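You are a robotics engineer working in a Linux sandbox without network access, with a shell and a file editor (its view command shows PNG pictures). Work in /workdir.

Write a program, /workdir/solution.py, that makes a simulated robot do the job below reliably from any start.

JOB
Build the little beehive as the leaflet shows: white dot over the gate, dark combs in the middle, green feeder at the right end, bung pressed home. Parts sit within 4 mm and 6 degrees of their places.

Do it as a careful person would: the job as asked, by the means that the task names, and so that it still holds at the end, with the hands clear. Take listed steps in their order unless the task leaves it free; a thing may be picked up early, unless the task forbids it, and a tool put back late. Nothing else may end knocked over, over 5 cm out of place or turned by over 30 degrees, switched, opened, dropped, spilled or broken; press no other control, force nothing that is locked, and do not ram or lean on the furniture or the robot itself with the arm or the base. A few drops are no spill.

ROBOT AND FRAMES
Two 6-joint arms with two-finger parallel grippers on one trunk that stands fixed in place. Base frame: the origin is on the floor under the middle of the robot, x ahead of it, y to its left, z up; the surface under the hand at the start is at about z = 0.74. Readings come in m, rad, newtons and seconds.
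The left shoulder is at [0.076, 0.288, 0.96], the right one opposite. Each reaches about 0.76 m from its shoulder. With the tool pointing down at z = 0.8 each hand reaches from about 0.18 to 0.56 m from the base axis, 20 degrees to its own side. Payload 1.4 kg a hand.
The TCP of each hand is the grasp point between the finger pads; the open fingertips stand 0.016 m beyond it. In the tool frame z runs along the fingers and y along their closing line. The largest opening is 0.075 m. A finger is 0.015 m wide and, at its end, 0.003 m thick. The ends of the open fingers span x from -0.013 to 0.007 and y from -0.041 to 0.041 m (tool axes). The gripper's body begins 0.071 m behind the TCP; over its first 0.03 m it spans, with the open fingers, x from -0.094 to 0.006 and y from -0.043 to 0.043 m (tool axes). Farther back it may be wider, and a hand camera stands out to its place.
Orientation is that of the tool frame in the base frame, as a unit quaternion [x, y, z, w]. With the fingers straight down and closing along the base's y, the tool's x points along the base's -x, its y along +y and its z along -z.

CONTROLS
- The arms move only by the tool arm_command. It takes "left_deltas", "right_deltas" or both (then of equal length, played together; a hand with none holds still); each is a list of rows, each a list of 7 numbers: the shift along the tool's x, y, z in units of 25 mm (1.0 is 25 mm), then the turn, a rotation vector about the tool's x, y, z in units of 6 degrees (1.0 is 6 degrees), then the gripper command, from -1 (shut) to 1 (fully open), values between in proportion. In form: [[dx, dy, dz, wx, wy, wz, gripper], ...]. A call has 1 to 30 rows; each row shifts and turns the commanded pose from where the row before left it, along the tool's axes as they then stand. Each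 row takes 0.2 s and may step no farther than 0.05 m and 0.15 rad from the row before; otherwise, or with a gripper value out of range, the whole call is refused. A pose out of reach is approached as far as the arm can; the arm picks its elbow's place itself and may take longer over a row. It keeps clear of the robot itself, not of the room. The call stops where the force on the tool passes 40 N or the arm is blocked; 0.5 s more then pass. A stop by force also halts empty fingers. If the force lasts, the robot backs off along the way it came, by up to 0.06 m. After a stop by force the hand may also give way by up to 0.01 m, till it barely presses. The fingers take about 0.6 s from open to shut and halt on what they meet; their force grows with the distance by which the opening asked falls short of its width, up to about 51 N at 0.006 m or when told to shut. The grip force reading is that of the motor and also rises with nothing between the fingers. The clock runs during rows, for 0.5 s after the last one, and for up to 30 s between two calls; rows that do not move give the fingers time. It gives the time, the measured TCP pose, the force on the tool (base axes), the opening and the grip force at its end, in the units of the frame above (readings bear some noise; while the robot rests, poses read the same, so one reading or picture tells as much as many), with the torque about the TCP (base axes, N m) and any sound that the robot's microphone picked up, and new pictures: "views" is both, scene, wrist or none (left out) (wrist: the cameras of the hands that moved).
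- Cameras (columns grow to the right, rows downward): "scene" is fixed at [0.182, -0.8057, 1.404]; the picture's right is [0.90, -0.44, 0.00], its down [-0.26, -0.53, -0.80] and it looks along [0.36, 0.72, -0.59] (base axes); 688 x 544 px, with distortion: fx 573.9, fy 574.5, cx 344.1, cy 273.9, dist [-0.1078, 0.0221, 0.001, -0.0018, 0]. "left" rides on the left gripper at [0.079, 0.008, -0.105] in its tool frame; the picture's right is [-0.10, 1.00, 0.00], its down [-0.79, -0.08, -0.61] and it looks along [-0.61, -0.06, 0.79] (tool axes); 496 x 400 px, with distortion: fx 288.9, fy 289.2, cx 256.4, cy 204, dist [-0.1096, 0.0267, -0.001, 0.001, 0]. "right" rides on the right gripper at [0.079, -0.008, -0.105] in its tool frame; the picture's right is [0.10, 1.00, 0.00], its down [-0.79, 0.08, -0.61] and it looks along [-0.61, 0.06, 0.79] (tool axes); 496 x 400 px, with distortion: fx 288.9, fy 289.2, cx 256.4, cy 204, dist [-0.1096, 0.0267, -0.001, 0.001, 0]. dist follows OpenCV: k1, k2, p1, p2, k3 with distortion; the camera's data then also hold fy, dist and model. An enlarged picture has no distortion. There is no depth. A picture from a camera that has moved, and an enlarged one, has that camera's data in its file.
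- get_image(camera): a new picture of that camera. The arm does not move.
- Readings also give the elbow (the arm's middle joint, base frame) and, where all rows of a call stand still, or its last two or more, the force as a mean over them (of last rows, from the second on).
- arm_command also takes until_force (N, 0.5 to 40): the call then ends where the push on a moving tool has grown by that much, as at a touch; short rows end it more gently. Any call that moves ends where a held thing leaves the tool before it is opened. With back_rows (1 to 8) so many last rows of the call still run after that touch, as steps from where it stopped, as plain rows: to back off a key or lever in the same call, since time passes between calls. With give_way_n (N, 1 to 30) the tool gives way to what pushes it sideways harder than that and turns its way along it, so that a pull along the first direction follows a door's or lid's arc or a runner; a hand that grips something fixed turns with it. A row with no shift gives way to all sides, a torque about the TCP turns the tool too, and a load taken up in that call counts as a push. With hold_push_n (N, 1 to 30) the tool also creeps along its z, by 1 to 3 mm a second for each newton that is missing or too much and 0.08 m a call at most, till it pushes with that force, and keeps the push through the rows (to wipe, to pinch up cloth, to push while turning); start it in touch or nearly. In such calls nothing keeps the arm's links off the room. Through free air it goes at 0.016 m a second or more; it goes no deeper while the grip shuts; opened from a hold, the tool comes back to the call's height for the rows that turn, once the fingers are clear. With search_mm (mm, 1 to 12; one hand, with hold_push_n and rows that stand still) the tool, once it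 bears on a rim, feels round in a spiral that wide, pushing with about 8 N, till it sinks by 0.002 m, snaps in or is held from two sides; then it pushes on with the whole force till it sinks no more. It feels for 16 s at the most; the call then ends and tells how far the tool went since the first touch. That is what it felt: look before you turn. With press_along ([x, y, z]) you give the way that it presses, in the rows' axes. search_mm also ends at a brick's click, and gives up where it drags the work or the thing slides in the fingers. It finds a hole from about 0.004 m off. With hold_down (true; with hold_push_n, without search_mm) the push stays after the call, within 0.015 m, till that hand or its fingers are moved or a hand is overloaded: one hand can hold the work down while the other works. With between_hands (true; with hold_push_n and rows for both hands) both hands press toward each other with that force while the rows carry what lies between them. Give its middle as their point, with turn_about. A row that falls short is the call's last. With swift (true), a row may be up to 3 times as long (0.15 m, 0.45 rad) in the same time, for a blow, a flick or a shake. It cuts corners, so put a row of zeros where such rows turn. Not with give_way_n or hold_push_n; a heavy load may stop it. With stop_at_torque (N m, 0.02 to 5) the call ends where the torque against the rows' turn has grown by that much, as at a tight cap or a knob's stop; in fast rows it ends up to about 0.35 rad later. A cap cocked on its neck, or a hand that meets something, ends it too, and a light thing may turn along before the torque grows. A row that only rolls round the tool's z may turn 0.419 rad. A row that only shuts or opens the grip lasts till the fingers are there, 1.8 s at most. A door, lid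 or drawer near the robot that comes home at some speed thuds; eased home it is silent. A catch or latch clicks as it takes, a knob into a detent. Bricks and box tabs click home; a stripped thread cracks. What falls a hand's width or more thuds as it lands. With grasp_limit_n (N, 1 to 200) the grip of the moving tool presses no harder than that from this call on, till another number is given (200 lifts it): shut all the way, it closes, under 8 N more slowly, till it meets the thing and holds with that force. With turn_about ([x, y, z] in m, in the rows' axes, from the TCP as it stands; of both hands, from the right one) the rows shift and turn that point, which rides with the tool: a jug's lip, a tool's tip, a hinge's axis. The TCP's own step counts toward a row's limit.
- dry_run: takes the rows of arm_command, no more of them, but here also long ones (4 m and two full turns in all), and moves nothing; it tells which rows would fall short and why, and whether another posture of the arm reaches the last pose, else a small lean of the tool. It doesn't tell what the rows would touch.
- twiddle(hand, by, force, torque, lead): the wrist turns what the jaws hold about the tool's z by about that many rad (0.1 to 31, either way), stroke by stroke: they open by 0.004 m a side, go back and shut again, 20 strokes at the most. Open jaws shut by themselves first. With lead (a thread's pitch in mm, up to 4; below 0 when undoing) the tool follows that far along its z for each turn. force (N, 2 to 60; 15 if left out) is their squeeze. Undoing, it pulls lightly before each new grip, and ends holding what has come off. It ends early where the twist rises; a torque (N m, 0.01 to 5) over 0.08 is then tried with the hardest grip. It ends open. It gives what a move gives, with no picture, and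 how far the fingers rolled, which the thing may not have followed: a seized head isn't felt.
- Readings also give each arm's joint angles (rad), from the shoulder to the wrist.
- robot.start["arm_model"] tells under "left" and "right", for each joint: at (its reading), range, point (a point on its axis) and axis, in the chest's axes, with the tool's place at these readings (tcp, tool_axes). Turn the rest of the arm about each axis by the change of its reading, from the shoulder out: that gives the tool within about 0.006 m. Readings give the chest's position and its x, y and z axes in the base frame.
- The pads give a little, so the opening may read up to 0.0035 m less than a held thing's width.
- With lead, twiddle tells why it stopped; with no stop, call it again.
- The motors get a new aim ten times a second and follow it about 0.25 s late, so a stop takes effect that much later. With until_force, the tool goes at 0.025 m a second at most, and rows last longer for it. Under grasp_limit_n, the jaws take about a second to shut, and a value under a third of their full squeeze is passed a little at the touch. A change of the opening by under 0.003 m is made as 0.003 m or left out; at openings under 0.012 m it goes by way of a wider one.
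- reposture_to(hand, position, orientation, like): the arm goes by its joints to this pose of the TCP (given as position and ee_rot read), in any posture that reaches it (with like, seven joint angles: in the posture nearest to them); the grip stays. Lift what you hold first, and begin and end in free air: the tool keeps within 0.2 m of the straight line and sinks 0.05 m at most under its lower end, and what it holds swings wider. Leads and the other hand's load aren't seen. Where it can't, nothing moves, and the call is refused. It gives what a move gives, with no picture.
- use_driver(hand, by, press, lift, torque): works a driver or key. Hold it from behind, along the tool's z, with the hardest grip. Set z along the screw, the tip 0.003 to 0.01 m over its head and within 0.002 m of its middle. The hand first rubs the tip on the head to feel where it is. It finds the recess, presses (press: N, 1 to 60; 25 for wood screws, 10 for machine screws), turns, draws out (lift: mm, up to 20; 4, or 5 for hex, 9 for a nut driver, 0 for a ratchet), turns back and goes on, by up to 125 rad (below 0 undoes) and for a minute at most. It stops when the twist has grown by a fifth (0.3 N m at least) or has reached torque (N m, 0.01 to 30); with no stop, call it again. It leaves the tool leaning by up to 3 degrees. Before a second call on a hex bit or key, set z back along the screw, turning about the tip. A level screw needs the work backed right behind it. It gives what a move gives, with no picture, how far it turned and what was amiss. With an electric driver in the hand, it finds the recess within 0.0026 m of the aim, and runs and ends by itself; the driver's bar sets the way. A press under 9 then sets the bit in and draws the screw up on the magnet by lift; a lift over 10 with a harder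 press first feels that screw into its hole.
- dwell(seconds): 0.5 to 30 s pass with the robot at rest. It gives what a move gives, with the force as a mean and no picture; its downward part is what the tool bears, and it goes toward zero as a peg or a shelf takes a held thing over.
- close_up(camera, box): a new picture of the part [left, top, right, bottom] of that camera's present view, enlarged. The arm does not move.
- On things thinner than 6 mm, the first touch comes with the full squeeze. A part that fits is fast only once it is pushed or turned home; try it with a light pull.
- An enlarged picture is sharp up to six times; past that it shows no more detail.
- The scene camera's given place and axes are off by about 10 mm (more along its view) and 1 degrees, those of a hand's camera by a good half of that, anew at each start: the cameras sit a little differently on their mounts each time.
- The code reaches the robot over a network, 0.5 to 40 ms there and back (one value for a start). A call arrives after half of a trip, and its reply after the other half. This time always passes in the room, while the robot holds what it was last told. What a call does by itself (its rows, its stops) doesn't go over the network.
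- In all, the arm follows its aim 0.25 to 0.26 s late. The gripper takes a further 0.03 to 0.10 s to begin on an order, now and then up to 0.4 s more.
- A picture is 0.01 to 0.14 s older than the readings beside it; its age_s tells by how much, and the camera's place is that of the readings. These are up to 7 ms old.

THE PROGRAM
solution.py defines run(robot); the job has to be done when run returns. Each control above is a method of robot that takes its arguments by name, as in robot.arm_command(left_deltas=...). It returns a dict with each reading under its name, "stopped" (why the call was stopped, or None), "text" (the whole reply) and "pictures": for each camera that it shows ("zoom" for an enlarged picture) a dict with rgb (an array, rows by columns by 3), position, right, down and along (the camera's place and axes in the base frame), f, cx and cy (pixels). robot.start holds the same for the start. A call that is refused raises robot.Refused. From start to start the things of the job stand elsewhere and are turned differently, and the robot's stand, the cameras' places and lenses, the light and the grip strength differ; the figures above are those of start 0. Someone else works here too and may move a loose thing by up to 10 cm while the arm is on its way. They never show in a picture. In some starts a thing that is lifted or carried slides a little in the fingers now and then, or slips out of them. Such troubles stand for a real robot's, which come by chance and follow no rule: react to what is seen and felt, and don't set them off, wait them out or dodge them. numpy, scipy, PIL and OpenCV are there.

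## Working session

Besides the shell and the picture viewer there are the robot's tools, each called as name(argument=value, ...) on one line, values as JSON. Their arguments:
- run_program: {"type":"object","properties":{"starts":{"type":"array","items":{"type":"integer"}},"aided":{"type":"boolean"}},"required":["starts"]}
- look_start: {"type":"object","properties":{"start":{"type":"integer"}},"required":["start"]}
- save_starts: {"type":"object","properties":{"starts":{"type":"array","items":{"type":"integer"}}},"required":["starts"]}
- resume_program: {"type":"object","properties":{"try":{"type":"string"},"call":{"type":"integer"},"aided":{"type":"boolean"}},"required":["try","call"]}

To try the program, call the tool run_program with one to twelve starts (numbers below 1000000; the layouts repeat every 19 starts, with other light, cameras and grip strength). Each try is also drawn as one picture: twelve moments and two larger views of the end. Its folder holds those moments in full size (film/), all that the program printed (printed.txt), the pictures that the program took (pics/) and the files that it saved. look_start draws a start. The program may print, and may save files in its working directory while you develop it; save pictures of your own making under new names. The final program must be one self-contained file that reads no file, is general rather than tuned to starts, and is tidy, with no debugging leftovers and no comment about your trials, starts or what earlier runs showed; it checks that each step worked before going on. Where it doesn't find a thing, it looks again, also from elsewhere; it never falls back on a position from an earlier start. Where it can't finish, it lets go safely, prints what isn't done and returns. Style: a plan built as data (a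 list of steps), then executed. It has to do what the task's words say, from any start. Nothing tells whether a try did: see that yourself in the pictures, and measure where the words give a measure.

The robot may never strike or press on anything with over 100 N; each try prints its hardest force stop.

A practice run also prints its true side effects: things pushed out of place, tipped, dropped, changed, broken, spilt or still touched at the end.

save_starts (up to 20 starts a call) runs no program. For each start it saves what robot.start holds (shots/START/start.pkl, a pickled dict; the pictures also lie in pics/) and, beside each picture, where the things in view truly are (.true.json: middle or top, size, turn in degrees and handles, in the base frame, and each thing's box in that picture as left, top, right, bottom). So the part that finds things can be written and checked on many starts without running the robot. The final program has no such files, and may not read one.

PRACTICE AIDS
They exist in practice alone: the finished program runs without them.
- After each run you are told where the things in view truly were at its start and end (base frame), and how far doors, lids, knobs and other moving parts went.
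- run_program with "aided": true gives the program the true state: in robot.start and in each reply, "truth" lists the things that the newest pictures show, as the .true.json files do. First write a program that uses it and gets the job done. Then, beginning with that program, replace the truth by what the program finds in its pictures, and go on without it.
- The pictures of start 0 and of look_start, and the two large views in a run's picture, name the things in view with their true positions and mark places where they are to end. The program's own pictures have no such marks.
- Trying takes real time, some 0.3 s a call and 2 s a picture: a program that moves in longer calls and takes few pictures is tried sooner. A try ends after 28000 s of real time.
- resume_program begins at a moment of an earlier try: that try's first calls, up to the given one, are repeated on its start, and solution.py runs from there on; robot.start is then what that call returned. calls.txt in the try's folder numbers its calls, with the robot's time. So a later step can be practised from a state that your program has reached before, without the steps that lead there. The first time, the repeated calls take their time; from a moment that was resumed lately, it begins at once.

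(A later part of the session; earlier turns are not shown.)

```bash
cd /workdir/dev; cat s1_kin.py s2_shape.py
```

```text
import contextlib
import math

import cv2
import numpy as np
from scipy.spatial.transform import Rotation

# ---------------------------------------------------------------- geometry

UP = np.array([0.0, 0.0, 1.0])


def rot(v):
    return cv2.Rodrigues(np.asarray(v, float).reshape(3, 1))[0]


def rotvec(R):
    return Rotation.from_matrix(R).as_rotvec()


def rx(a):
    return rot([a, 0, 0])


def ry(a):
    return rot([0, a, 0])


def rz(a):
    return rot([0, 0, a])


def pose(p=(0, 0, 0), R=None):
    T = np.eye(4)
    T[:3, 3] = p
    if R is not None:
        T[:3, :3] = R
    return T


def flat(x, y, z, yaw):
    return pose((x, y, z), rz(yaw))


def inv(T):
    R = T[:3, :3].T
    return pose(-R @ T[:3, 3], R)


def apply(T, P):
    return np.asarray(P, float) @ T[:3, :3].T + T[:3, 3]


def shifted(T, d):
    return pose(T[:3, 3] + np.asarray(d, float), T[:3, :3])


def yaw_of(T):
    return math.atan2(T[1, 0] - T[0, 1], T[0, 0] + T[1, 1])


def tilt_of(T):
    return math.acos(min(1.0, max(-1.0, T[2, 2])))


def wrap(a, period=2 * math.pi):
    return (a + period / 2) % period - period / 2


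def unit(v):
    v = np.asarray(v, float)
    return v / (np.linalg.norm(v, axis=-1, keepdims=True) + 1e-12)


def gap(A, B):
    """Distance and angle between two poses."""
    return np.linalg.norm(A[:3, 3] - B[:3, 3]), np.linalg.norm(rotvec(A[:3, :3].T @ B[:3, :3]))


def nudge(d):
    return pose(d[:3], rot(d[3:]))


def twist(A, B):
    """The shift and turn, in the axes of one pose, that lead to another."""
    D = inv(A) @ B
    return np.r_[D[:3, 3], rotvec(D[:3, :3])]


def adjoint(T):
    R = T[:3, :3]
    return np.block([[R, np.cross(T[:3, 3], R.T).T], [0 * R, R]])


def blend(A, B, t):
    R = A[:3, :3] @ rot(t * rotvec(A[:3, :3].T @ B[:3, :3]))
    return pose(A[:3, 3] + t * (B[:3, 3] - A[:3, 3]), R)


# ---------------------------------------------------------------- arm kinematics

SIDE = {"left": 1.0, "right": -1.0}
OTHER = {"left": "right", "right": "left"}
UPPER, FORE, BEND, WRIST, HIP = 0.264, 0.2523, 0.24, 0.0744, 0.02
LIMBS = ((UPPER, 42, 0), (FORE, 38, 25), (WRIST, 35, 45))
TCP = np.array([0.044, 0.0, 0.1658])
LOW = np.array([-2.5, -1.53, 0.24, -1.535, -1.535, -2.059])
HIGH = np.array([2.5, 2.05, 3.05, 1.535, 1.535, 2.059])


def shoulder(hand):
    return np.array([0.06, 0.3 * SIDE[hand], 0.96])


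def joints_of(hand, angles):
    """The six moving joints, with the same signs for both arms."""
    s, q = -SIDE[hand], angles
    return np.array([s * q[0], q[1], q[3], q[4], s * (q[5] - math.pi / 2), s * q[6]])


def chain(hand, q):
    """For joint angles (..., 6): the tool pose, and a point on each joint's axis with the axis itself."""
    q = np.asarray(q, float)
    c, s = np.cos(q)[..., None], np.sin(q)[..., None]
    out = c[..., 0, :] * [1, 0, 0] + s[..., 0, :] * [0, 1, 0]
    across = np.cross(UP, out)
    points = [shoulder(hand) + 0 * out, shoulder(hand) + HIP * out]
    for length, a in ((UPPER, q[..., 1:2]), (FORE, q[..., 1:2] + q[..., 2:3] - BEND), (WRIST, q[..., 1:4].sum(-1)[..., None])):
        along = np.sin(a) * out + np.cos(a) * UP
        points.append(points[-1] + length * along)
    hinge = np.cross(across, along)
    y, z = c[..., 4, :] * across + s[..., 4, :] * along, c[..., 4, :] * along - s[..., 4, :] * across
    T = np.zeros(q.shape[:-1] + (4, 4))
    T[..., :3, :3] = np.stack([c[..., 5, :] * hinge + s[..., 5, :] * y, c[..., 5, :] * y - s[..., 5, :] * hinge, z], -1)
    T[..., :3, 3], T[..., 3, 3] = points[-1] + T[..., :3, :3] @ TCP, 1.0
    return T, np.stack(points + points[-1:], -2), np.stack([UP + 0 * out, across, across, across, hinge, z], -2)


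def fk(hand, q):
    return chain(hand, q)[0]


def jacobian(hand, q):
    T, points, axes = chain(hand, q)
    return np.vstack([np.cross(axes, T[:3, 3] - points).T, axes.T])


def ik(hand, T, offset=0.0):
    """Joint readings for tool poses (..., 4, 4), and their least margin to a limit in rad."""
    R = T[..., :3, :3]
    w = T[..., :3, 3] - R @ TCP - shoulder(hand)
    q0 = np.arctan2(w[..., 1], w[..., 0])
    c, s = np.cos(q0)[..., None], np.sin(q0)[..., None]
    out, across, up = c * R[..., 0, :] + s * R[..., 1, :], c * R[..., 1, :] - s * R[..., 0, :], R[..., 2, :]
    pitch = np.arctan2(out[..., 2], up[..., 2]) % (2 * math.pi)
    q4 = -np.arcsin(np.clip(across[..., 2], -1, 1))
    q5 = np.arctan2(across[..., 0], across[..., 1])
    r = np.hypot(w[..., 0], w[..., 1]) - HIP - WRIST * np.sin(pitch)
    z = w[..., 2] - WRIST * np.cos(pitch)
    cosine = (r * r + z * z - UPPER ** 2 - FORE ** 2) / (2 * UPPER * FORE)
    bend = np.arccos(np.clip(cosine, -1, 1))
    q1 = np.arctan2(r, z) - np.arctan2(FORE * np.sin(bend), UPPER + FORE * np.cos(bend))
    q = np.stack([q0, q1, bend + BEND, pitch - q1 - bend - BEND, q4, q5], -1) - offset
    margin = np.minimum(q - LOW, HIGH - q)
    margin[..., 2] = 0.6 * margin[..., 2] - 2 * np.maximum(cosine - 1, 0)
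    return q, margin.min(-1)


def tool_axes(heading, lean=0.0, side=0.0):
    """Fingers down and leaning towards the heading; the camera trails behind."""
    return rz(heading) @ ry(math.pi - lean) @ rx(side)
from s1_kin import *  #dev
from scipy.spatial import ConvexHull

# ---------------------------------------------------------------- solid models (mm)

TABLE_Z = 0.74
RACK_SLOTS = 41 * (np.arange(6) - 2.5)
ANY, TABLE, PINE, BLUE, YELLOW, RED, GREEN, DARK, TEAK, WHITE, BLACK, WAX, CORK, BAR = range(14)


def block(x, y, z, stuff):
    return np.array([[i, j, k] for i in x for j in y for k in z], float), stuff


def prism(axis, span, outline, stuff):
    """A convex outline in the other two axes, drawn out along the given one."""
    return np.array([np.insert(np.array(p, float), axis, s) for s in span for p in outline]), stuff


def circle(radius, n=24):
    a = 2 * math.pi * np.arange(n + 1) / n
    return radius * np.c_[np.cos(a), np.sin(a)]


def mirrored(solids, axis):
    flip = np.where(np.arange(3) == axis, -1.0, 1.0)
    return solids + [(v * flip, stuff) for v, stuff in solids]


class Shape:
    """A union of convex solids: can be hit by rays, and knows points along its edges."""

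    def __init__(self, solids, spacing=0.0015):
        self.verts = np.vstack([v for v, _ in solids]) / 1000
        planes, owner, edges, first = [], [], [], 0
        for index, (v, _) in enumerate(solids):
            v = v / 1000
            faces = ConvexHull(v).equations
            faces = faces[np.unique(np.round(faces, 5) + 0.0, axis=0, return_index=True)[1]]
            on = np.abs(v @ faces[:, :3].T + faces[:, 3]) < 1e-7
            for i, j in zip(*np.nonzero(np.triu(on.astype(int) @ on.T.astype(int), 1) >= 2)):
                a, b = np.nonzero(on[i] & on[j])[0][:2]
                edges.append((first + i, first + j, len(owner) + a, len(owner) + b))
            planes.append(faces)
            owner += [index] * len(faces)
            first += len(v)
        self.planes, self.owner = np.vstack(planes), np.array(owner)
        self.starts = np.nonzero(np.diff(self.owner, prepend=-1))[0]
        self.stuff = np.array([stuff for _, stuff in solids])
        self.lo, self.hi = self.verts.min(0), self.verts.max(0)
        self.centre, self.radius = (self.lo + self.hi) / 2, np.linalg.norm(self.hi - self.lo) / 2
        self.corners = block(*zip(self.lo, self.hi), ANY)[0]
        self.edges = np.array(edges)
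        start = self.verts[self.edges[:, 0]]
        along = self.verts[self.edges[:, 1]] - start
        count = np.maximum(1, (np.linalg.norm(along, axis=1) / spacing).astype(int))
        edge = np.repeat(np.arange(len(edges)), count)
        part = np.concatenate([(np.arange(n) + 0.5) / n for n in count])
        points = start[edge] + part[:, None] * along[edge]
        normals = self.planes[self.edges[edge, 2:], :3]
        keep = self.depth(points + 5e-5 * normals.sum(1)) > 0
        self.edge, self.part, self.points = edge[keep], part[keep], points[keep]
        self.normals, self.tangent = normals[keep], unit(along)[self.edge]
        turn = np.abs(unit(along) @ unit(along).T)
        joined = np.linalg.norm(self.verts[self.edges[:, :2]][:, None, :, None] - self.verts[self.edges[:, :2]][:, None], axis=-1) < 1e-6
        curved = (joined.any((2, 3)) & (turn > 0.93) & (turn < 0.995)).any(1)
        self.to_end = (np.minimum(part, 1 - part) * np.linalg.norm(along, axis=1)[edge] + curved[edge])[keep]
        self.spacing = spacing

    def depth(self, P):
        """Roughly the distance of points from the shape; negative inside."""
        d = P @ self.planes[:, :3].T + self.planes[:, 3]
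        return np.maximum.reduceat(d, self.starts, axis=1).min(1)

    def hit(self, origin, rays):
        """Distance along each ray and the index of the face that it meets first."""
        a = (self.planes[:, :3] @ origin + self.planes[:, 3]).astype(np.float32)
        b = (rays @ self.planes[:, :3].T).astype(np.float32)
        t = -a / np.where(np.abs(b) < 1e-9, 1e-9, b)
        entering = np.where(b <= -1e-9, t, -9.0)
        enter = np.maximum.reduceat(entering, self.starts, axis=1)
        leave = np.minimum.reduceat(np.where(b > -1e-9, t, 9.0), self.starts, axis=1)
        enter[(enter > leave) | (enter < 0)] = np.inf
        solid = enter.argmin(1)
        face = np.where(self.owner == solid[:, None], entering, -99.0).argmax(1)
        return enter[np.arange(len(rays)), solid], face


def floor_shape():
    side = prism(1, (-33, 67), [(119.4, 16), (130.2, 16), (130.2, 28), (122.4, 28), (119.4, 23)], PINE)
    back = prism(0, (-90, 90), [(91.3, 16), (102, 16), (102, 28), (94.3, 28), (91.3, 23)], PINE)
    post = [block((36.2, 43.6), (-78.5, -57.5), (16, 36), PINE)]
    for s in (-1, 1):
        cheek = [(4.7, 16), (10.5, 16), (10.5, 36), (6.2, 36), (4.7, 34)]
        post.append(prism(0, (24.2, 36.2), [(-68 + s * y, z) for y, z in cheek], PINE))
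    return Shape([block((-131, 131), (-103, 103), (0, 16), PINE), back] + mirrored([side] + post, 0))


def box_shape():
    walls = [block((-104, 104), (67, 73), (0, 110), BLUE), block((-104, 104), (-73, -67), (10, 110), BLUE)]
    walls += mirrored([block((104, 118), (-73, 73), (0, 110), BLUE), block((24.5, 104), (-73, -67), (0, 10), BLUE)], 0)
    teeth = [prism(1, (59, 67), [(x - 7.4, 97), (x + 7.4, 97), (x + 7.4, 107), (x + 4.5, 110), (x - 4.5, 110),
                                 (x - 7.4, 107)], PINE) for x in range(-68, 69, 34)]
    teeth += mirrored([prism(1, (59, 67), [(94.6, 97), (104, 97), (104, 110), (97.5, 110), (94.6, 107)], PINE)], 0)
    ledges = [block((-104, 104), (59, 67), (0, 97), PINE), block((-104, 104), (-67, -59), (10, 97), PINE)]
    dot = prism(1, (-73.3, -72), circle(20.3)[:-1] + [0, 65.4], WHITE)
    return Shape(walls + ledges + mirrored(teeth, 1) + [dot])


def frame_shape(wood, half):
    bars = [block((-9, 9), (-66, 66), (85, 97), wood), block((-7, 7), (-48, 48), (0, 7), wood)]
    return Shape(bars + mirrored([block((-7, 7), (48, 55), (0, 85), wood)], 1)
                 + [block((-half, half), (-48, 48), (7, 85), WAX)])


def any_frame_shape():
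    return Shape([block((-9, 9), (-66, 66), (85, 97), BAR), block((-7, 7), (-55, 55), (0, 85), ANY)])


def feeder_shape():
    return Shape([block((-9, 9), (-66, 66), (85, 97), GREEN), block((-9.7, 9.7), (-54.7, 54.7), (0.5, 72), GREEN)]
                 + mirrored([block((-7, 7), (48, 55), (72, 85), GREEN)], 1))


def crown_shape():
    outer, inner = circle(26.2), circle(18)
    collar = [prism(2, (8, 24), [outer[k], outer[k + 1], inner[k + 1], inner[k]], PINE) for k in range(24)]
    return Shape([block((-118, 118), (-73, 73), (0, 8), PINE), prism(2, (7, 8.1), inner[:-1], ANY)] + collar)


def roof_shape():
    return Shape([block((-130.5, 130.5), (-85.5, 85.5), (0, 65), YELLOW), block((-49, 49), (-10, 10), (65, 90), DARK)])


def bung_shape():
    return Shape([prism(2, (0, 14), circle(16)[:-1], CORK), prism(2, (14, 30), circle(19)[:-1], DARK)], 0.001)


def gate_shape():
    return Shape([block((-35, 35), (-4, 4), (10, 38), RED)] + mirrored([block((12, 35), (-4, 4), (0, 10), RED)], 0), 0.001)


def holder_shape():
    return Shape([block((-40, 40), (-22, 22), (0, 6), TEAK)] + mirrored([block((-40, 40), (5.5, 22), (6, 16), TEAK)], 1))


def rack_shape():
    rail = [block((-125, 125), (58.5, 70), (70, 94), TEAK)]
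    rail += [block((max(x - 10, -125), min(x + 10, 125)), (58.5, 70), (94, 98), TEAK) for x in range(-123, 124, 41)]
    return Shape(mirrored([block((125, 133), (-70, 70), (0, 96), TEAK)], 0) + mirrored(rail, 1))


def finger_shape(sign):
    cuts = [(16, -5.2, 6.9, 0, 2.8), (-12.3, -25.9, 8.3, 0, 6.6), (-49.7, -64.5, 8.9, 3.7, 21.6), (-66, -80, 9, 4.5, 23)]
    rings = [block((x0, x1), (sign * y0, sign * y1), (z,), BLACK)[0] for z, x0, x1, y0, y1 in cuts]
    return Shape([(np.vstack(rings[k:k + 2]), BLACK) for k in range(3)], 0.001)


def palm_shape(camera):
    """The gripper's body and motor, and the camera on its stalk."""
    cube = apply(camera, block((-12.5, 12.5), (-12.5, 12.5), (-25, -0.5), BLACK)[0] / 1000) * 1000
    ends = [block((x,), (y - 6, y + 6), (z - 6, z + 6), BLACK)[0] for x, y, z in ((-16, 0, -114), cube.mean(0))]
    motor = prism(2, (-200, -90), circle(31, 8)[:-1] + [-44, 0], BLACK)
    return Shape([block((-94, 6), (-43, 43), (-92, -64), BLACK), block((-100, -72), (-22, 22), (-118, -92), BLACK),
                  motor, (np.vstack(ends), BLACK), (cube, BLACK)], 0.012)


def link_shape(length, half, nose):
    return Shape([block((-half - nose, half), (-half, half), (-half, 1000 * length + half), ANY)], 0.04)


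def leaflet_shape():
    board = prism(0, (-210, 210), [(-96.5, 0), (-93, 0), (55, 263), (52, 265)], WHITE)
    return Shape([board, block((-210, 210), (-90, 96.5), (0, 2), ANY)], 0.003)
```

```bash
cd /workdir/dev; cat s3_see.py
```

```text
from s2_shape import *  #dev

# ---------------------------------------------------------------- pictures


class Body:
    """Something with a pose (a part, a piece of the robot, a camera), riding on its parent if it has one."""

    def __init__(self, name, shape=None, local=None, parent=None):
        self.name, self.shape, self.local, self.parent = name, shape, local, parent

    @property
    def T(self):
        return self.local if self.parent is None else self.parent.T @ self.local

    @T.setter
    def T(self, T):
        self.local = T if self.parent is None else inv(self.parent.T) @ T

    def attach(self, parent):
        T = self.T
        self.parent = parent
        self.T = T

    def line(self):
        return [self] + ([] if self.parent is None else self.parent.line())

    def link(self):
        """How the pose follows from the body's share of the filter's state."""
        return np.eye(6)

    def correct(self, change, found):
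        self.local = self.local @ nudge(change) if found is None else found


class View:
    """One picture, and the camera that took it."""

    def __init__(self, picture, camera):
        self.camera = camera
        self.rgb = np.ascontiguousarray(picture["rgb"][..., :3])
        self.size = np.array(self.rgb.shape[1::-1])
        self.f = np.array([picture["f"], picture.get("fy", picture["f"])])
        self.c = np.array([picture["cx"], picture["cy"]])
        self.dist = np.array(picture.get("dist", np.zeros(5)), float)
        self.soft = cv2.GaussianBlur(self.rgb.astype(np.float32), (0, 0), 0.7)

    def project(self, P):
        """Pixels and depths of points in the room."""
        Q = apply(inv(self.camera.T), P)
        z = np.maximum(Q[..., 2], 1e-3)
        x, y = np.clip(Q[..., 0] / z, -9, 9), np.clip(Q[..., 1] / z, -9, 9)
        k1, k2, p1, p2 = self.dist[:4]
        r = x * x + y * y
        k = 1 + k1 * r + k2 * r * r
        u = x * k + 2 * p1 * x * y + p2 * (r + 2 * x * x)
        v = y * k + 2 * p2 * x * y + p1 * (r + 2 * y * y)
        return np.stack([u, v], -1) * self.f + self.c, Q[..., 2]

    def rays(self, uv):
        xy = (np.asarray(uv, float) - self.c) / self.f
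        xy = cv2.undistortPoints(xy.reshape(-1, 1, 2), np.eye(3), self.dist).reshape(-1, 2)
        return unit(np.c_[xy, np.ones(len(xy))]) @ self.camera.T[:3, :3].T

    def inside(self, uv, border=2):
        return ((uv >= border) & (uv <= self.size - 1 - border)).all(-1)


# Per material: bounds of log(red/green), log(blue/green) and the brightest channel; usual brightness.
PALETTE = {
    ANY: (-9, 9, -9, 9, 0, 255, 130), TABLE: (0.02, 0.28, -0.32, -0.06, 25, 225, 130),
    PINE: (0.0, 0.34, -0.58, -0.16, 45, 255, 200), BLUE: (-0.65, -0.22, 0.10, 0.5, 20, 255, 170),
    YELLOW: (0.0, 0.32, -1.2, -0.45, 40, 255, 180), RED: (0.7, 1.8, -0.35, 0.15, 40, 255, 100),
    GREEN: (-0.85, -0.2, -0.7, -0.15, 5, 230, 125), DARK: (0.2, 0.62, -0.55, -0.08, 5, 135, 60),
    TEAK: (0.28, 0.62, -0.52, -0.26, 30, 220, 115), WHITE: (-0.08, 0.08, -0.08, 0.08, 110, 255, 250),
    BLACK: (-0.16, 0.08, -0.1, 0.18, 0, 115, 50), WAX: (0.03, 0.45, -1.05, -0.42, 15, 255, 140),
    CORK: (0.1, 0.45, -0.7, -0.25, 30, 230, 130), BAR: (-0.85, 0.62, -0.7, -0.08, 5, 255, 130)}
BOUNDS = np.array([PALETTE[k][:6] for k in range(len(PALETTE))], np.float32)
ALBEDO = np.array([PALETTE[k][6] for k in range(len(PALETTE))], np.float32)


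def tones(colour):
    c = np.log(colour + 12)
    return c[..., 0] - c[..., 1], c[..., 2] - c[..., 1], colour.max(-1)


def suits(tone, stuff):
    """How well colours suit a material, from 0 to 1."""
    bounds, off = BOUNDS[stuff], 0.0
    for k, slack in enumerate((0.07, 0.07, 25.0)):
        off = off + (np.maximum(np.maximum(bounds[..., 2 * k] - tone[k], tone[k] - bounds[..., 2 * k + 1]), 0) / slack) ** 2
    return np.exp(-off)


def sample(image, uv):
    """Bilinear lookup at pixels of shape (n, m, 2)."""
    uv = uv.astype(np.float32)
    return cv2.remap(image, uv[..., 0], uv[..., 1], cv2.INTER_LINEAR, borderMode=cv2.BORDER_REPLICATE)


def cast(origin, rays, bodies, own=None):
    """Distance, material, normal and body of what each ray meets first; ties go to `own`."""
    n = len(rays)
    best, stuff, normal, who = np.full(n, np.inf), np.full(n, ANY), np.tile(UP, (n, 1)), np.full(n, -1)
    for index, body in enumerate(bodies):
        shape, R = body.shape, body.T[:3, :3]
        o, d = (origin - body.T[:3, 3]) @ R, rays @ R
        with np.errstate(divide="ignore", invalid="ignore"):
            a, b = (shape.lo - 1e-4 - o) / d, (shape.hi + 1e-4 - o) / d
        near = np.nonzero(np.maximum(np.minimum(a, b).max(1), 0) < np.maximum(a, b).min(1))[0]
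        if len(near):
            t, face = shape.hit(o, d[near])
            t = t + (0.0 if own is None or body is own else 0.003)
            first = t < best[near]
            near, face = near[first], face[first]
            best[near], stuff[near], who[near] = t[first], shape.stuff[shape.owner[face]], index
            normal[near] = shape.planes[face, :3] @ R.T
    return best, stuff, normal, who


class Edges:
    """Points on the edges of a body that a view should show, with what lies on either side."""

    def __init__(self, view, body, bodies, pitch=6.0, most=450):
        self.view, self.body = view, body
        shape, R, eye = body.shape, body.T[:3, :3], view.camera.T[:3, 3]
        P = apply(body.T, shape.points)
        facing = np.einsum("nij,nj->ni", shape.normals, (eye - P) @ R) > 0
        smooth = (shape.normals[:, 0] * shape.normals[:, 1]).sum(1) > 0.9
        uv, z = view.project(P)
        i = np.nonzero(facing.any(1) & ~(smooth & facing.all(1)) & (z > 0.02) & view.inside(uv, 4))[0]
        step = view.project(P[i] + 1e-4 * shape.tangent[i] @ R.T)[0] - uv[i]
        pixels = np.linalg.norm(step, axis=1) * 1e4
        density = np.minimum(pixels * shape.spacing / pitch, 1.0) * (shape.to_end[i] * pixels > 1.5)
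        density *= min(1.0, 2.0 * most / max(density.sum(), 1))
        chosen = np.diff(np.floor(np.cumsum(density) + 0.5), prepend=0) > 0
        i, tangent = i[chosen], unit(step[chosen])
        normal = np.c_[tangent[:, 1], -tangent[:, 0]]
        ray = P[i] - eye
        reach = np.linalg.norm(ray, axis=1)
        aside = 4e-5 * unit(np.cross(shape.tangent[i] @ R.T, ray))
        aside *= np.sign(((view.project(P[i] + aside)[0] - uv[i]) * normal).sum(1))[:, None]
        t, stuff, face, who = (a.reshape(2, len(i), *a.shape[1:]) for a in
                               cast(eye, unit(np.vstack([ray - aside, ray + aside])), bodies, body))
        on = np.abs(t - reach) < 0.0008
        real = (stuff[0] != stuff[1]) | ((face[0] * face[1]).sum(1) < 0.9) | ~on.all(0)
        seen = on.any(0) & (t.min(0) > reach - 0.0008) & real
        self.index, self.normal, self.uv = i[seen], normal[seen], uv[i[seen]]
        self.points = shape.points[self.index]
        self.stuff, self.face, self.crease = stuff[:, seen], face[:, seen], on.all(0)[seen]
        self.length = (shape.spacing / density[chosen])[seen]
        self.count = len(self.index)

    def match(self, span, keep=5):
        """Finds the likeliest picture edges along each point's normal."""
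        view = self.view
        s = np.arange(-span - 3, span + 4)
        line = self.uv[:, None] + s[None, :, None] * self.normal[:, None]
        along = 1.5 * np.c_[-self.normal[:, 1], self.normal[:, 0]][:, None]
        colour = (sample(view.soft, line - along) + sample(view.soft, line) + sample(view.soft, line + along)) / 3
        slope = np.linalg.norm(colour[:, 2:] - colour[:, :-2], axis=2)
        before, middle, after = slope[:, 1:-3], slope[:, 2:-2], slope[:, 3:-1]
        behind, ahead = (colour[:, :-6] + colour[:, 1:-5]) / 2, (colour[:, 6:] + colour[:, 5:-1]) / 2
        contrast = middle / (np.linalg.norm(colour[:, 3:-3], axis=2) + 40)
        score = contrast ** 2 / (contrast ** 2 + 0.05 ** 2)
        score *= (middle >= before) & (middle > after) & view.inside(line[:, 3:-3], 1)
        score *= self.likeness(behind, ahead)
        place = s[3:-3] + 0.5 * (before - after) / np.minimum(before - 2 * middle + after, -1e-6)
        order = np.argsort(-score, axis=1)[:, :keep]
        self.score = np.take_along_axis(score, order, 1)
        self.place = np.where(self.score > 0, np.take_along_axis(place, order, 1), 0.0)
        self.lit = colour[:, span:span + 7].max((1, 2)) > 45

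    def likeness(self, behind, ahead):
        """How well the colours on the two sides suit what should lie there."""
        sides = (tones(behind), tones(ahead))
        own = [suits(sides[k], self.stuff[k][:, None]) for k in (0, 1)]
        result = np.ones(behind.shape[:2])
        for k in (0, 1):
            other = self.stuff[1 - k]
            same = suits(sides[k], other[:, None]) * (~np.isin(other, (ANY, PINE, TABLE)))[:, None]
            result *= np.where((self.stuff[k] == ANY)[:, None], 1 - 0.8 * same, 0.12 + 0.88 * own[k])
        light = np.log(ALBEDO[self.stuff] * (0.7 + 0.3 * np.clip(self.face[..., 2], 0, 1)))
        expected = np.where((self.stuff == ANY).any(0), 0.0, light[1] - light[0])[:, None]
        wrong = (np.abs(expected) > 0.22) & (expected * (ahead.sum(2) - behind.sum(2)) < 0)
        return result * np.where(wrong, 0.15, 1.0)

    def offsets(self):
        """How far each point has moved along its normal since it was matched."""
        uv = self.view.project(apply(self.body.T, self.points))[0]
        return ((uv - self.uv) * self.normal).sum(1)

    def pull(self, sigma):
        """Miss of each point in pixels and its weight, blending the candidates within sigma."""
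        miss = self.place - self.offsets()[:, None]
        w = self.score * np.exp(-0.5 * (miss / sigma) ** 2)
        total = w.sum(1)
        return (w * miss).sum(1) / (total + 1e-9), total / (total + 0.15)

    def gradient(self):
        """Pixels along the normal per metre that each point moves in the room, and the points."""
        P = apply(self.body.T, self.points)
        uv = self.view.project(P[:, None] + 1e-5 * np.vstack([np.zeros(3), np.eye(3)]))[0]
        return ((uv[:, 1:] - uv[:, :1]) * self.normal[:, None]).sum(2) * 1e5, P


def spread(mm, deg):
    """Covariance of a pose in its own axes, from standard deviations."""
    return np.diag(np.r_[np.broadcast_to(mm, 3) / 1000, np.radians(np.broadcast_to(deg, 3))] ** 2)


class Fit:
    """Moves free bodies till the edges of the shown ones lie on the edges in the pictures."""

    def __init__(self, views, shown, bodies, free, cov):
        self.views, self.shown, self.bodies, self.free = views, shown, bodies, free
        self.start = [body.local.copy() for body in free]
        self.root = np.linalg.cholesky(cov + 1e-12 * np.eye(len(cov)))
        self.u, self.H, self.edges = np.zeros(len(cov)), np.eye(len(cov)), []

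    def place(self, u):
        """Sets the free bodies to a deviation from their start, counted in standard deviations."""
        self.u = u
        for body, start, d in zip(self.free, self.start, (self.root @ u).reshape(-1, 6)):
            body.local = start @ nudge(d)

    def collect(self, share, least, most):
        """Matches edges anew, searching that share of the doubt about each body's place in each picture."""
        self.edges = []
        for view in self.views:
            for body in self.shown:
                edges = Edges(view, body, self.bodies)
                if edges.count >= 3:
                    edges.A, edges.scale = self.slopes(edges)
                    doubt = np.percentile(np.linalg.norm(edges.A, axis=1), 75)
                    edges.span = int(max(least, share * min(2.6 * doubt, most)))
                    edges.match(edges.span)
                    self.edges.append(edges)

    def slopes(self, edges):
        """Pixels along each normal per standard deviation of the free bodies, and per metre."""
        g, P = edges.gradient()
        J = np.zeros((edges.count, 6 * len(self.free)))
        riding, looking = edges.body.line(), edges.view.camera.line()
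        for k, body in enumerate(self.free):
            sign = (body in riding) - (body in looking)
            if sign:
                T = body.T
                J[:, 6 * k:6 * k + 6] = sign * np.c_[g @ T[:3, :3], np.cross(P - T[:3, 3], g) @ T[:3, :3]]
        return J @ self.root, np.linalg.norm(g, axis=1)

    def vote(self, rng):
        """Tries many places within the doubt and goes to the one that explains the most edges."""
        A, place, score = (np.vstack([getattr(e, name) for e in self.edges]) for name in ("A", "place", "score"))
        span = np.concatenate([np.full(e.count, e.span) for e in self.edges])
        weight = np.concatenate([np.where(e.stuff[0] != e.stuff[1], 1.0, 0.5) for e in self.edges])
        pick = rng.permutation(len(A))[:500]
        A, place, score, span, weight = A[pick], place[pick], score[pick], span[pick], weight[pick]
        _, size, ways = np.linalg.svd(A, full_matrices=False)
        ways, size = ways[size > 8][:14], size[size > 8][:14]
        if not len(ways):
            return
        A = A @ ways.T

        def rate(U, sigma):
            miss = (place - (U @ A.T)[..., None]).astype(np.float32)
            w = score * np.exp(-0.5 * (miss / sigma[:, None]) ** 2)
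            return w.max(2) @ weight - 0.7 * (U * U).sum(1), miss, w

        U = rng.normal(size=(900, len(ways))) * np.linspace(0, 1.4, 900)[:, None]
        U *= np.minimum(1.0, 0.4 * np.linalg.norm(span) / size)
        U = U[np.argsort(-rate(U, np.maximum(2.0, 0.15 * span))[0])[:30]]
        for share in (0.25, 0.2, 0.15, 0.12, 0.09, 0.07, 0.05, 0.03):
            sigma = np.maximum(1.5, share * span)
            _, miss, w = rate(U, sigma)
            total = w.sum(2)
            miss, w = (w * miss).sum(2) / (total + 1e-9), total / (total + 0.15) * weight / sigma ** 2
            H = (A.T * w[:, None]) @ A + np.eye(len(ways))
            U = U + np.linalg.solve(H, ((w * miss) @ A - U)[..., None])[..., 0]
        self.place(U[rate(U, np.full(len(A), 1.5))[0].argmax()] @ ways)

    def step(self, share):
        """One Gauss-Newton step; candidates count within that share of the searched span."""
        H, b = np.eye(len(self.u)), -self.u
        for edges in self.edges:
            sigma = max(1.0, share * edges.span)
            miss, w = edges.pull(sigma)
            w = w * np.minimum(1.0, edges.length / 0.012) / (0.7 * sigma ** 2 + (0.0004 * edges.scale) ** 2)
            H = H + edges.A.T @ (edges.A * w[:, None])
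            b = b + edges.A.T @ (w * miss)
        self.H = H
        self.place(self.u + np.linalg.solve(H, b))

    def run(self, span):
        self.collect(1.0, 5, span)
        if self.edges:
            self.vote(np.random.default_rng(0))
            for share, least, shares in ((0.25, 5, (0.4, 0.3, 0.2, 0.15)), (0.0, 4, (0.3, 0.2, 0.2, 0.2))):
                self.collect(share, least, span)
                for each in shares:
                    self.step(each)
        return self

    def undo(self):
        self.place(0 * self.u)

    def quality(self, body=None, view=None, creases=False):
        """The share of the expected outline that was found, and how many points were expected."""
        found = total = 0.0
        for edges in self.edges:
            if body in (None, edges.body) and view in (None, edges.view):
                near = np.abs(edges.place - edges.offsets()[:, None]) < 1.2 + 0.0005 * edges.scale[:, None]
                clear = ((edges.stuff[0] != edges.stuff[1]) | creases) & edges.lit
                found += np.minimum(1.0, 2 * (edges.score * near).max(1))[clear].sum()
                total += clear.sum()
        return found / max(total, 1.0), int(total)


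class Belief:
    """A Kalman filter over all that is only roughly known: parts, cameras and the errors of the arms."""

    def __init__(self):
        self.P, self.slots = np.zeros((0, 0)), {}

    def reset(self, body, cov):
        if body not in self.slots:
            self.slots[body] = slice(len(self.P), len(self.P) + len(cov))
            self.P = np.pad(self.P, (0, len(cov)))
        self.fade(body, np.zeros(len(cov)), cov)

    def fade(self, body, keep, cov):
        """Keeps a share of each of a body's errors and adds new doubt."""
        s = self.slots[body]
        self.P[s] *= np.reshape(keep, (-1, 1))
        self.P[:, s] *= keep
        self.P[s, s] += cov

    def links(self, bodies):
        """How the poses of these bodies follow from the filter's state."""
        G = np.zeros((6 * len(bodies), len(self.P)))
        for k, body in enumerate(bodies):
            G[6 * k:6 * k + 6, self.slots[body]] = body.link()
        return G

    def fit(self, views, shown, bodies, span=56):
        involved = [b for body in shown + [view.camera for view in views] for b in body.line()]
        free = [body for body in self.slots if body in involved]
        G = self.links(free)
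        return Fit(views, shown, bodies, free, G @ self.P @ G.T).run(span)

    def absorb(self, fit):
        found = [body.local for body in fit.free]
        fit_u = fit.u
        fit.undo()
        K = np.linalg.solve(fit.root, self.links(fit.free) @ self.P).T
        change = K @ fit_u
        self.P = self.P - K @ (np.eye(len(fit_u)) - np.linalg.inv(fit.H)) @ K.T
        self.P = (self.P + self.P.T) / 2
        for body, s in self.slots.items():
            body.correct(change[s], found[fit.free.index(body)] if body in fit.free else None)
        fit.u = fit_u

    def doubt(self, body, other):
        """Standard deviations of a body's pose as seen from another, in its own axes."""
        free = [b for b in self.slots if (b in body.line()) != (b in other.line())]
        J = np.hstack([(1 if b in body.line() else -1) * adjoint(inv(body.T) @ b.T) for b in free]) @ self.links(free)
        return np.sqrt(np.diag(J @ self.P @ J.T))
```

```bash
cd /workdir/dev; cat s4_arm.py
```

```text
from s3_see import *  #dev
import itertools

# ---------------------------------------------------------------- arms

OPEN = 0.075
CHOICES = np.array(list(itertools.product((0.0, 1.0), repeat=6)))
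STIFFNESS = np.array([80.0, 80, 80, 10, 10, 10])
FLEX = 0.16  # how far the links give under a load, as a share of what the motors give
MASSES = ((1.4, 2), (1.2, 3), (0.4, 4), (0.9, 6))  # of each link, and how many joints bear it
LANDING = np.array([0.0010, 0.0025, 0.0025, 0.0022, 0.002, 0.002])


class Mishap(Exception):
    """Something did not go as expected; the step is looked at anew."""


class Astray(Mishap):
    def __init__(self, part):
        super().__init__(f"the {part.name} is not where it was")
        self.part = part


def read_pose(reading, side):
    return pose(reading[side + "_position"], Rotation.from_quat(reading[side + "_ee_rot"]).as_matrix())


def camera_pose(picture):
    axes = np.c_[picture["right"], picture["down"], picture["along"]]
    return pose(picture["position"], Rotation.from_matrix(axes).as_matrix())


def miss_of(T, goal):
    """The shift and turn, in the room's axes, that would take a pose to the goal."""
    return np.r_[goal[:3, 3] - T[:3, 3], rotvec(goal[:3, :3] @ T[:3, :3].T)]


class Servo:
    """Learns by how much the aims of an arm's joints must lead them, and where the commanded pose really is.

    State: per joint a bias, a dry friction, a friction that grows with the torque and a passing error;
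    then the shift and turn of the commanded pose, and the weight in the hand.
    """
    PASSING, OFFSET, LOAD = slice(18, 24), slice(24, 30), 30

    def __init__(self, side, q):
        self.side = side
        self.x = np.r_[0, 2, -3, 0, 0, 0, 5, 6, 12, 8, 10.5, 11, 0, 140, 40, 60, 80, 0, np.zeros(13)] / 1000
        self.P = np.diag(np.r_[1.5, [4] * 5, 1.5, 3, 3, 3, 2, 2, 0, [35] * 4, 0, np.zeros(13)] ** 2) / 1e6
        self.restart(q)

    def forget(self, where, sigma):
        self.x[where] = self.P[where] = self.P[:, where] = 0.0
        self.P[where, where] = np.diag(np.square(sigma)) if np.ndim(sigma) else sigma ** 2

    def restart(self, q):
        """The commanded pose is the measured one."""
        self.forget(self.OFFSET, [0.0015] * 3 + [0.004] * 3)
        self.command, self.sense = fk(self.side, q), np.zeros(6)
        self.pivot = pose(self.command[:3, 3])

    def bear(self, weight):
        self.forget(self.LOAD, 0.25 * weight)
        self.x[self.LOAD] = weight

    def offset(self):
        return self.pivot @ nudge(self.x[self.OFFSET]) @ inv(self.pivot)

    def aim(self):
        return ik(self.side, self.offset() @ self.command)[0]

    def rows(self, aim):
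        """The steps of the commanded pose that lead to this aim."""
        goal = inv(self.offset()) @ fk(self.side, aim)
        length, angle = gap(self.command, goal)
        parts = int(max(length / 0.048, angle / 0.145)) + 1
        stops, self.command = [blend(self.command, goal, k / parts) for k in range(parts + 1)], goal
        return [twist(a, b) for a, b in zip(stops, stops[1:])]

    def terms(self, q, lever):
        """The lead per unit of each state; `lever` is the lead per newton in the hand."""
        T, points, axes = chain(self.side, q)
        middles = [*(points[1:4] + points[2:5]) / 2, apply(T, (-0.044, 0, -0.1))]
        torque = sum(9.81 * mass * np.cross(axes, middle - points)[:, 2] * (np.arange(6) < joints)
                     for middle, (mass, joints) in zip(middles, MASSES))
        strain = np.abs(torque / STIFFNESS + self.x[self.LOAD] * lever)
        return np.c_[np.eye(6), np.diag(self.sense), np.diag(self.sense * strain), np.eye(6), np.zeros((6, 6)), lever]

    def pass_by(self, change):
        keep = np.ones(len(self.x))
        keep[self.PASSING] = np.exp(-np.abs(change) / 0.15 - np.linalg.norm(change) / 1.0)
        self.x, self.P = self.x * keep, self.P * keep * keep[:, None] + np.diag((1 - keep ** 2) * 0.003 ** 2)

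    def learn(self, aim, q, lever, moved):
        H = self.terms(q, lever)
        surprise, J = (aim - q - H @ self.x)[moved], jacobian(self.side, aim)
        back = np.linalg.solve(J.T @ J + 1e-5 * np.eye(6), J.T)
        H[:, self.OFFSET] = -back @ adjoint(inv(pose(fk(self.side, aim)[:3, 3])) @ self.pivot)
        H, loose = H[moved], 0.0007 * back[moved, :3]
        S = H @ self.P @ H.T + loose @ loose.T + 0.0022 ** 2 * np.eye(len(H))
        S += np.diag(np.maximum(surprise ** 2 / 4 - np.diag(S), 0))
        K = np.linalg.solve(S, H @ self.P).T
        self.x, self.P = self.x + K @ surprise, self.P - K @ S @ K.T


class Arm(Body):
    """A hand at its true pose; it learns how far its readings are off."""

    def __init__(self, side, robot, belief, on_reply):
        mount = inv(read_pose(robot.start, side)) @ camera_pose(robot.start["pictures"][side])
        super().__init__(side, palm_shape(mount))
        self.side, self.robot, self.belief, self.on_reply = side, robot, belief, on_reply
        self.error = np.zeros(18)  # joint offsets; shift and tilt of the shoulder; a passing error of the hand
        self.camera = Body(side + " camera", None, mount, self)
        self.fingers = [Body("finger", finger_shape(sign), None, self) for sign in (-1, 1)]
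        self.limbs = [Body("limb", link_shape(*size)) for size in LIMBS]
        self.q, self.held = joints_of(side, robot.start[side + "_joint angles"]), None
        self.servo, self.flex = Servo(side, self.q), np.zeros(6)
        usual = ik(side, pose(shoulder(side) + [0.35, 0, -0.1], tool_axes(0)))[0]
        mix = np.eye(18)
        mix[6:9, :6] = -jacobian(side, usual)[:3]
        sigma = np.r_[0.008, 0.012, 0.012, 0.055, 0.035, 0.05, [0.004] * 3, [0.007] * 3, [0.001] * 3, [0.003] * 3]
        belief.reset(self, mix @ np.diag(sigma ** 2) @ mix.T)
        belief.reset(self.camera, spread(4.5, 0.45))
        self.read(robot.start)
        self.opening = self.gap

    def base(self):
        at = pose(shoulder(self.side))
        return at @ nudge(self.error[6:12]) @ inv(at)

    def pose_at(self, q):
        return self.base() @ fk(self.side, q + self.error[:6] + self.flex) @ nudge(self.error[12:])

    def joints_for(self, T):
        return ik(self.side, inv(self.base()) @ T @ inv(nudge(self.error[12:])), self.error[:6] + self.flex)

    def joints_at(self, q):
        """Points on the joints from the shoulder to the wrist."""
        return apply(self.base(), chain(self.side, q + self.error[:6])[1][..., 1:5, :])

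    def link(self):
        turn = np.kron(np.eye(2), self.local[:3, :3].T)
        return np.hstack([turn @ jacobian(self.side, self.q + self.error[:6]),
                          adjoint(inv(self.local) @ pose(shoulder(self.side))), np.eye(6)])

    def correct(self, change, found):
        self.error = self.error + change
        if found is not None:
            self.error[12:] = 0
            self.error[12:] = twist(self.pose_at(self.q), found)
        self.local = self.pose_at(self.q)

    def read(self, reading):
        side, before = self.side, self.q
        q = joints_of(side, reading[side + "_joint angles"])
        weight = np.array([7.0, 7, 7, 1, 1, 1])
        J, miss = jacobian(side, q) * weight[:, None], miss_of(fk(side, q), read_pose(reading, side)) * weight
        self.q = q + np.linalg.solve(J.T @ J + np.eye(6), J.T @ miss)
        self.gap = reading[side + "_finger_gap"]
        moved = np.linalg.norm(self.q - before)
        if moved > 0.002:
            self.servo.pass_by(self.q - before)
            keep = math.exp(-moved / 0.6)
            self.error[12:] *= keep
            self.unsettle((1 - keep ** 2) * spread(1.0, 0.2) + spread(0.2, 0.04), keep)
        self.flex = -FLEX * self.effort(self.q, self.servo.x[Servo.LOAD] * UP)
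        self.local = self.pose_at(self.q)
        for finger, sign in zip(self.fingers, (-1, 1)):
            finger.local = pose((0, sign * self.gap / 2, 0))
        points, across = self.joints_at(self.q), rz(self.q[0])[:, 1]
        for limb, a, b in zip(self.limbs, points, points[1:]):
            limb.local = pose(a, np.c_[np.cross(across, unit(b - a)), across, unit(b - a)])

    def effort(self, q, force):
        """How far the aim must lead each joint to put a force on what the hand holds."""
        T, points, axes = chain(self.side, q + self.error[:6])
        middle = T[:3, 3] if self.held is None else apply(T @ self.held.local, self.held.shape.centre)
        return np.cross(axes, middle - points) @ force / STIFFNESS

    def bodies(self):
        return [self] + self.fingers + self.limbs

    def unsettle(self, cov, keep=1.0):
        """Adds to the doubt about where the hand is just now."""
        full = np.zeros((18, 18))
        full[12:, 12:] = cov
        self.belief.fade(self, np.r_[np.ones(12), np.full(6, keep)], full)

    def send(self, aims):
        """Plays joint aims as rows."""
        fingers = np.clip(2 * self.opening / OPEN - 1, -1, 1)
        rows = [[*(d[:3] / 0.025), *(d[3:] / math.radians(6)), fingers] for aim in aims for d in self.servo.rows(aim)]
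        for first in range(0, len(rows), 30):
            reply = self.reply = self.robot.arm_command(**{self.side + "_deltas": np.array(rows[first:first + 30]).tolist()})
            self.on_reply(reply)
            if reply["stopped"]:
                self.servo.restart(self.q)
                raise Mishap(reply["stopped"])

    def led(self, q, push=0.0):
        """The aim that brings the joints to these readings, and then presses down with so many newtons."""
        lever = self.effort(q, UP)
        return np.clip(q + self.servo.terms(q, lever) @ self.servo.x - push * lever, LOW + 0.012, HIGH - 0.012)

    def learn(self, aim, moved):
        self.servo.learn(aim, self.q, self.effort(self.q, UP), moved)

    def follow(self, path, learn=True):
        """Goes through joint readings, one a row, aiming ahead of each joint by its friction."""
        start, last, aims = self.q, self.q, []
        for q in path:
            self.servo.sense = np.clip(self.servo.sense + (q - last) / 0.002, -1, 1)
            aims.append(self.led(q))
            last = q
        self.send(aims + aims[-1:])
        if learn:
            self.learn(aims[-1], (np.abs(self.servo.sense) > 0.9) & (np.abs(path - start).max(0) > 0.004))

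    def glide(self, goal, step=0.012, learn=True):
        """Goes straight to a pose."""
        length, angle = gap(self.T, goal)
        n = int(max(length, angle / 3) / step) + 2
        q, margin = self.joints_for(np.array([blend(self.T, goal, (k + 1) / n) for k in range(n)]))
        if margin.min() < -0.06:
            raise Mishap("out of reach")
        self.follow(q, learn)

    def motions(self, offset):
        """How each joint moves a pose that rides on the hand."""
        J = jacobian(self.side, self.q + self.error[:6])
        J[:3] += np.cross(J[3:].T, self.T[:3, :3] @ offset[:3, 3]).T
        return J

    def settle(self, goal, within, offset=np.eye(4), tries=8, hover=0.0):
        """Brings a pose that rides on the hand to the goal, moving no more joints than is worth it.

        With `hover` it stays that far above, on the arc along which the shoulder alone will dip it to the goal.
        """
        within = np.r_[np.array(within[:3]) / 1000, np.radians(within[3:])]
        axes = np.kron(np.eye(2), rz(-yaw_of(goal)) if goal[2, 2] > 0.9 else rz(-self.q[0] + self.q[5])) / within[:, None]
        stuck, extra = np.zeros(6), np.zeros(6)
        for left in range(tries, -1, -1):
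            J, before, shear = self.motions(offset), self.q, np.eye(6)
            if hover:
                shear[:, 2] = np.where(np.arange(6) == 2, 1.0, -J[:, 1] / J[2, 1])
            miss = axes @ (shear @ miss_of(self.T @ offset, goal) + np.r_[hover * UP, 0, 0, 0])
            if np.abs(miss).max() < 1 or not left:
                return np.abs(miss).max()
            A = (axes @ shear @ J) * CHOICES[:, None]
            steps = np.linalg.solve(A.transpose(0, 2, 1) @ A + 400 * np.eye(6), (miss @ A)[..., None])
            cost = ((miss - (A @ steps)[..., 0]) ** 2).sum(1) + ((A * LANDING) ** 2).sum((1, 2)) + 0.02 * CHOICES.sum(1)
            step = np.clip(steps[1 + cost[1:].argmin(), :, 0], -0.1, 0.1)
            sense = np.sign(np.round(step, 6))
            extra = np.where(stuck * sense > 0, extra + 1.3 * LANDING, 0.0)
            self.servo.sense = np.zeros(6)
            rest = self.led(before + step)
            self.servo.sense = sense
            aim = self.led(before + step) + extra * sense
            self.send([(aim + self.servo.aim()) / 2, aim, aim, aim, rest])
            stuck = sense * ((self.q - before) * sense < 0.3 * np.abs(step))
            self.learn(aim, (sense != 0) & (stuck == 0))
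            self.servo.sense = np.zeros(6)

    def ease_to(self, aim, step=0.025):
        last = self.servo.aim()
        n = int(np.abs(aim - last).max() / step) + 2
        self.send([last + (aim - last) * (k + 1) / n for k in range(n)] + [aim])

    def dip(self, q, offset, depth):
        """Lowers a pose that rides on the hand by the shoulder alone; friction holds the other joints."""
        self.servo.sense = np.eye(6)[1]
        self.ease_to(self.led(q - depth / self.motions(offset)[2, 1] * self.servo.sense), 0.015)

    def press(self, force, q):
        """Presses down on what the hand bears on at these joint readings."""
        self.servo.sense = np.clip(-force * self.effort(q, UP) / 0.004, -1, 1)
        self.ease_to(self.led(q, force * (1 + FLEX)))

    def relax(self, q, weight=0.0):
        """Rests at these joint readings."""
        self.servo.sense = np.zeros(6)
        self.servo.bear(weight)
        self.ease_to(self.led(q), 0.04)

    def grip(self, opening):
        self.opening = opening
        self.send([self.servo.aim()] * 3)
```

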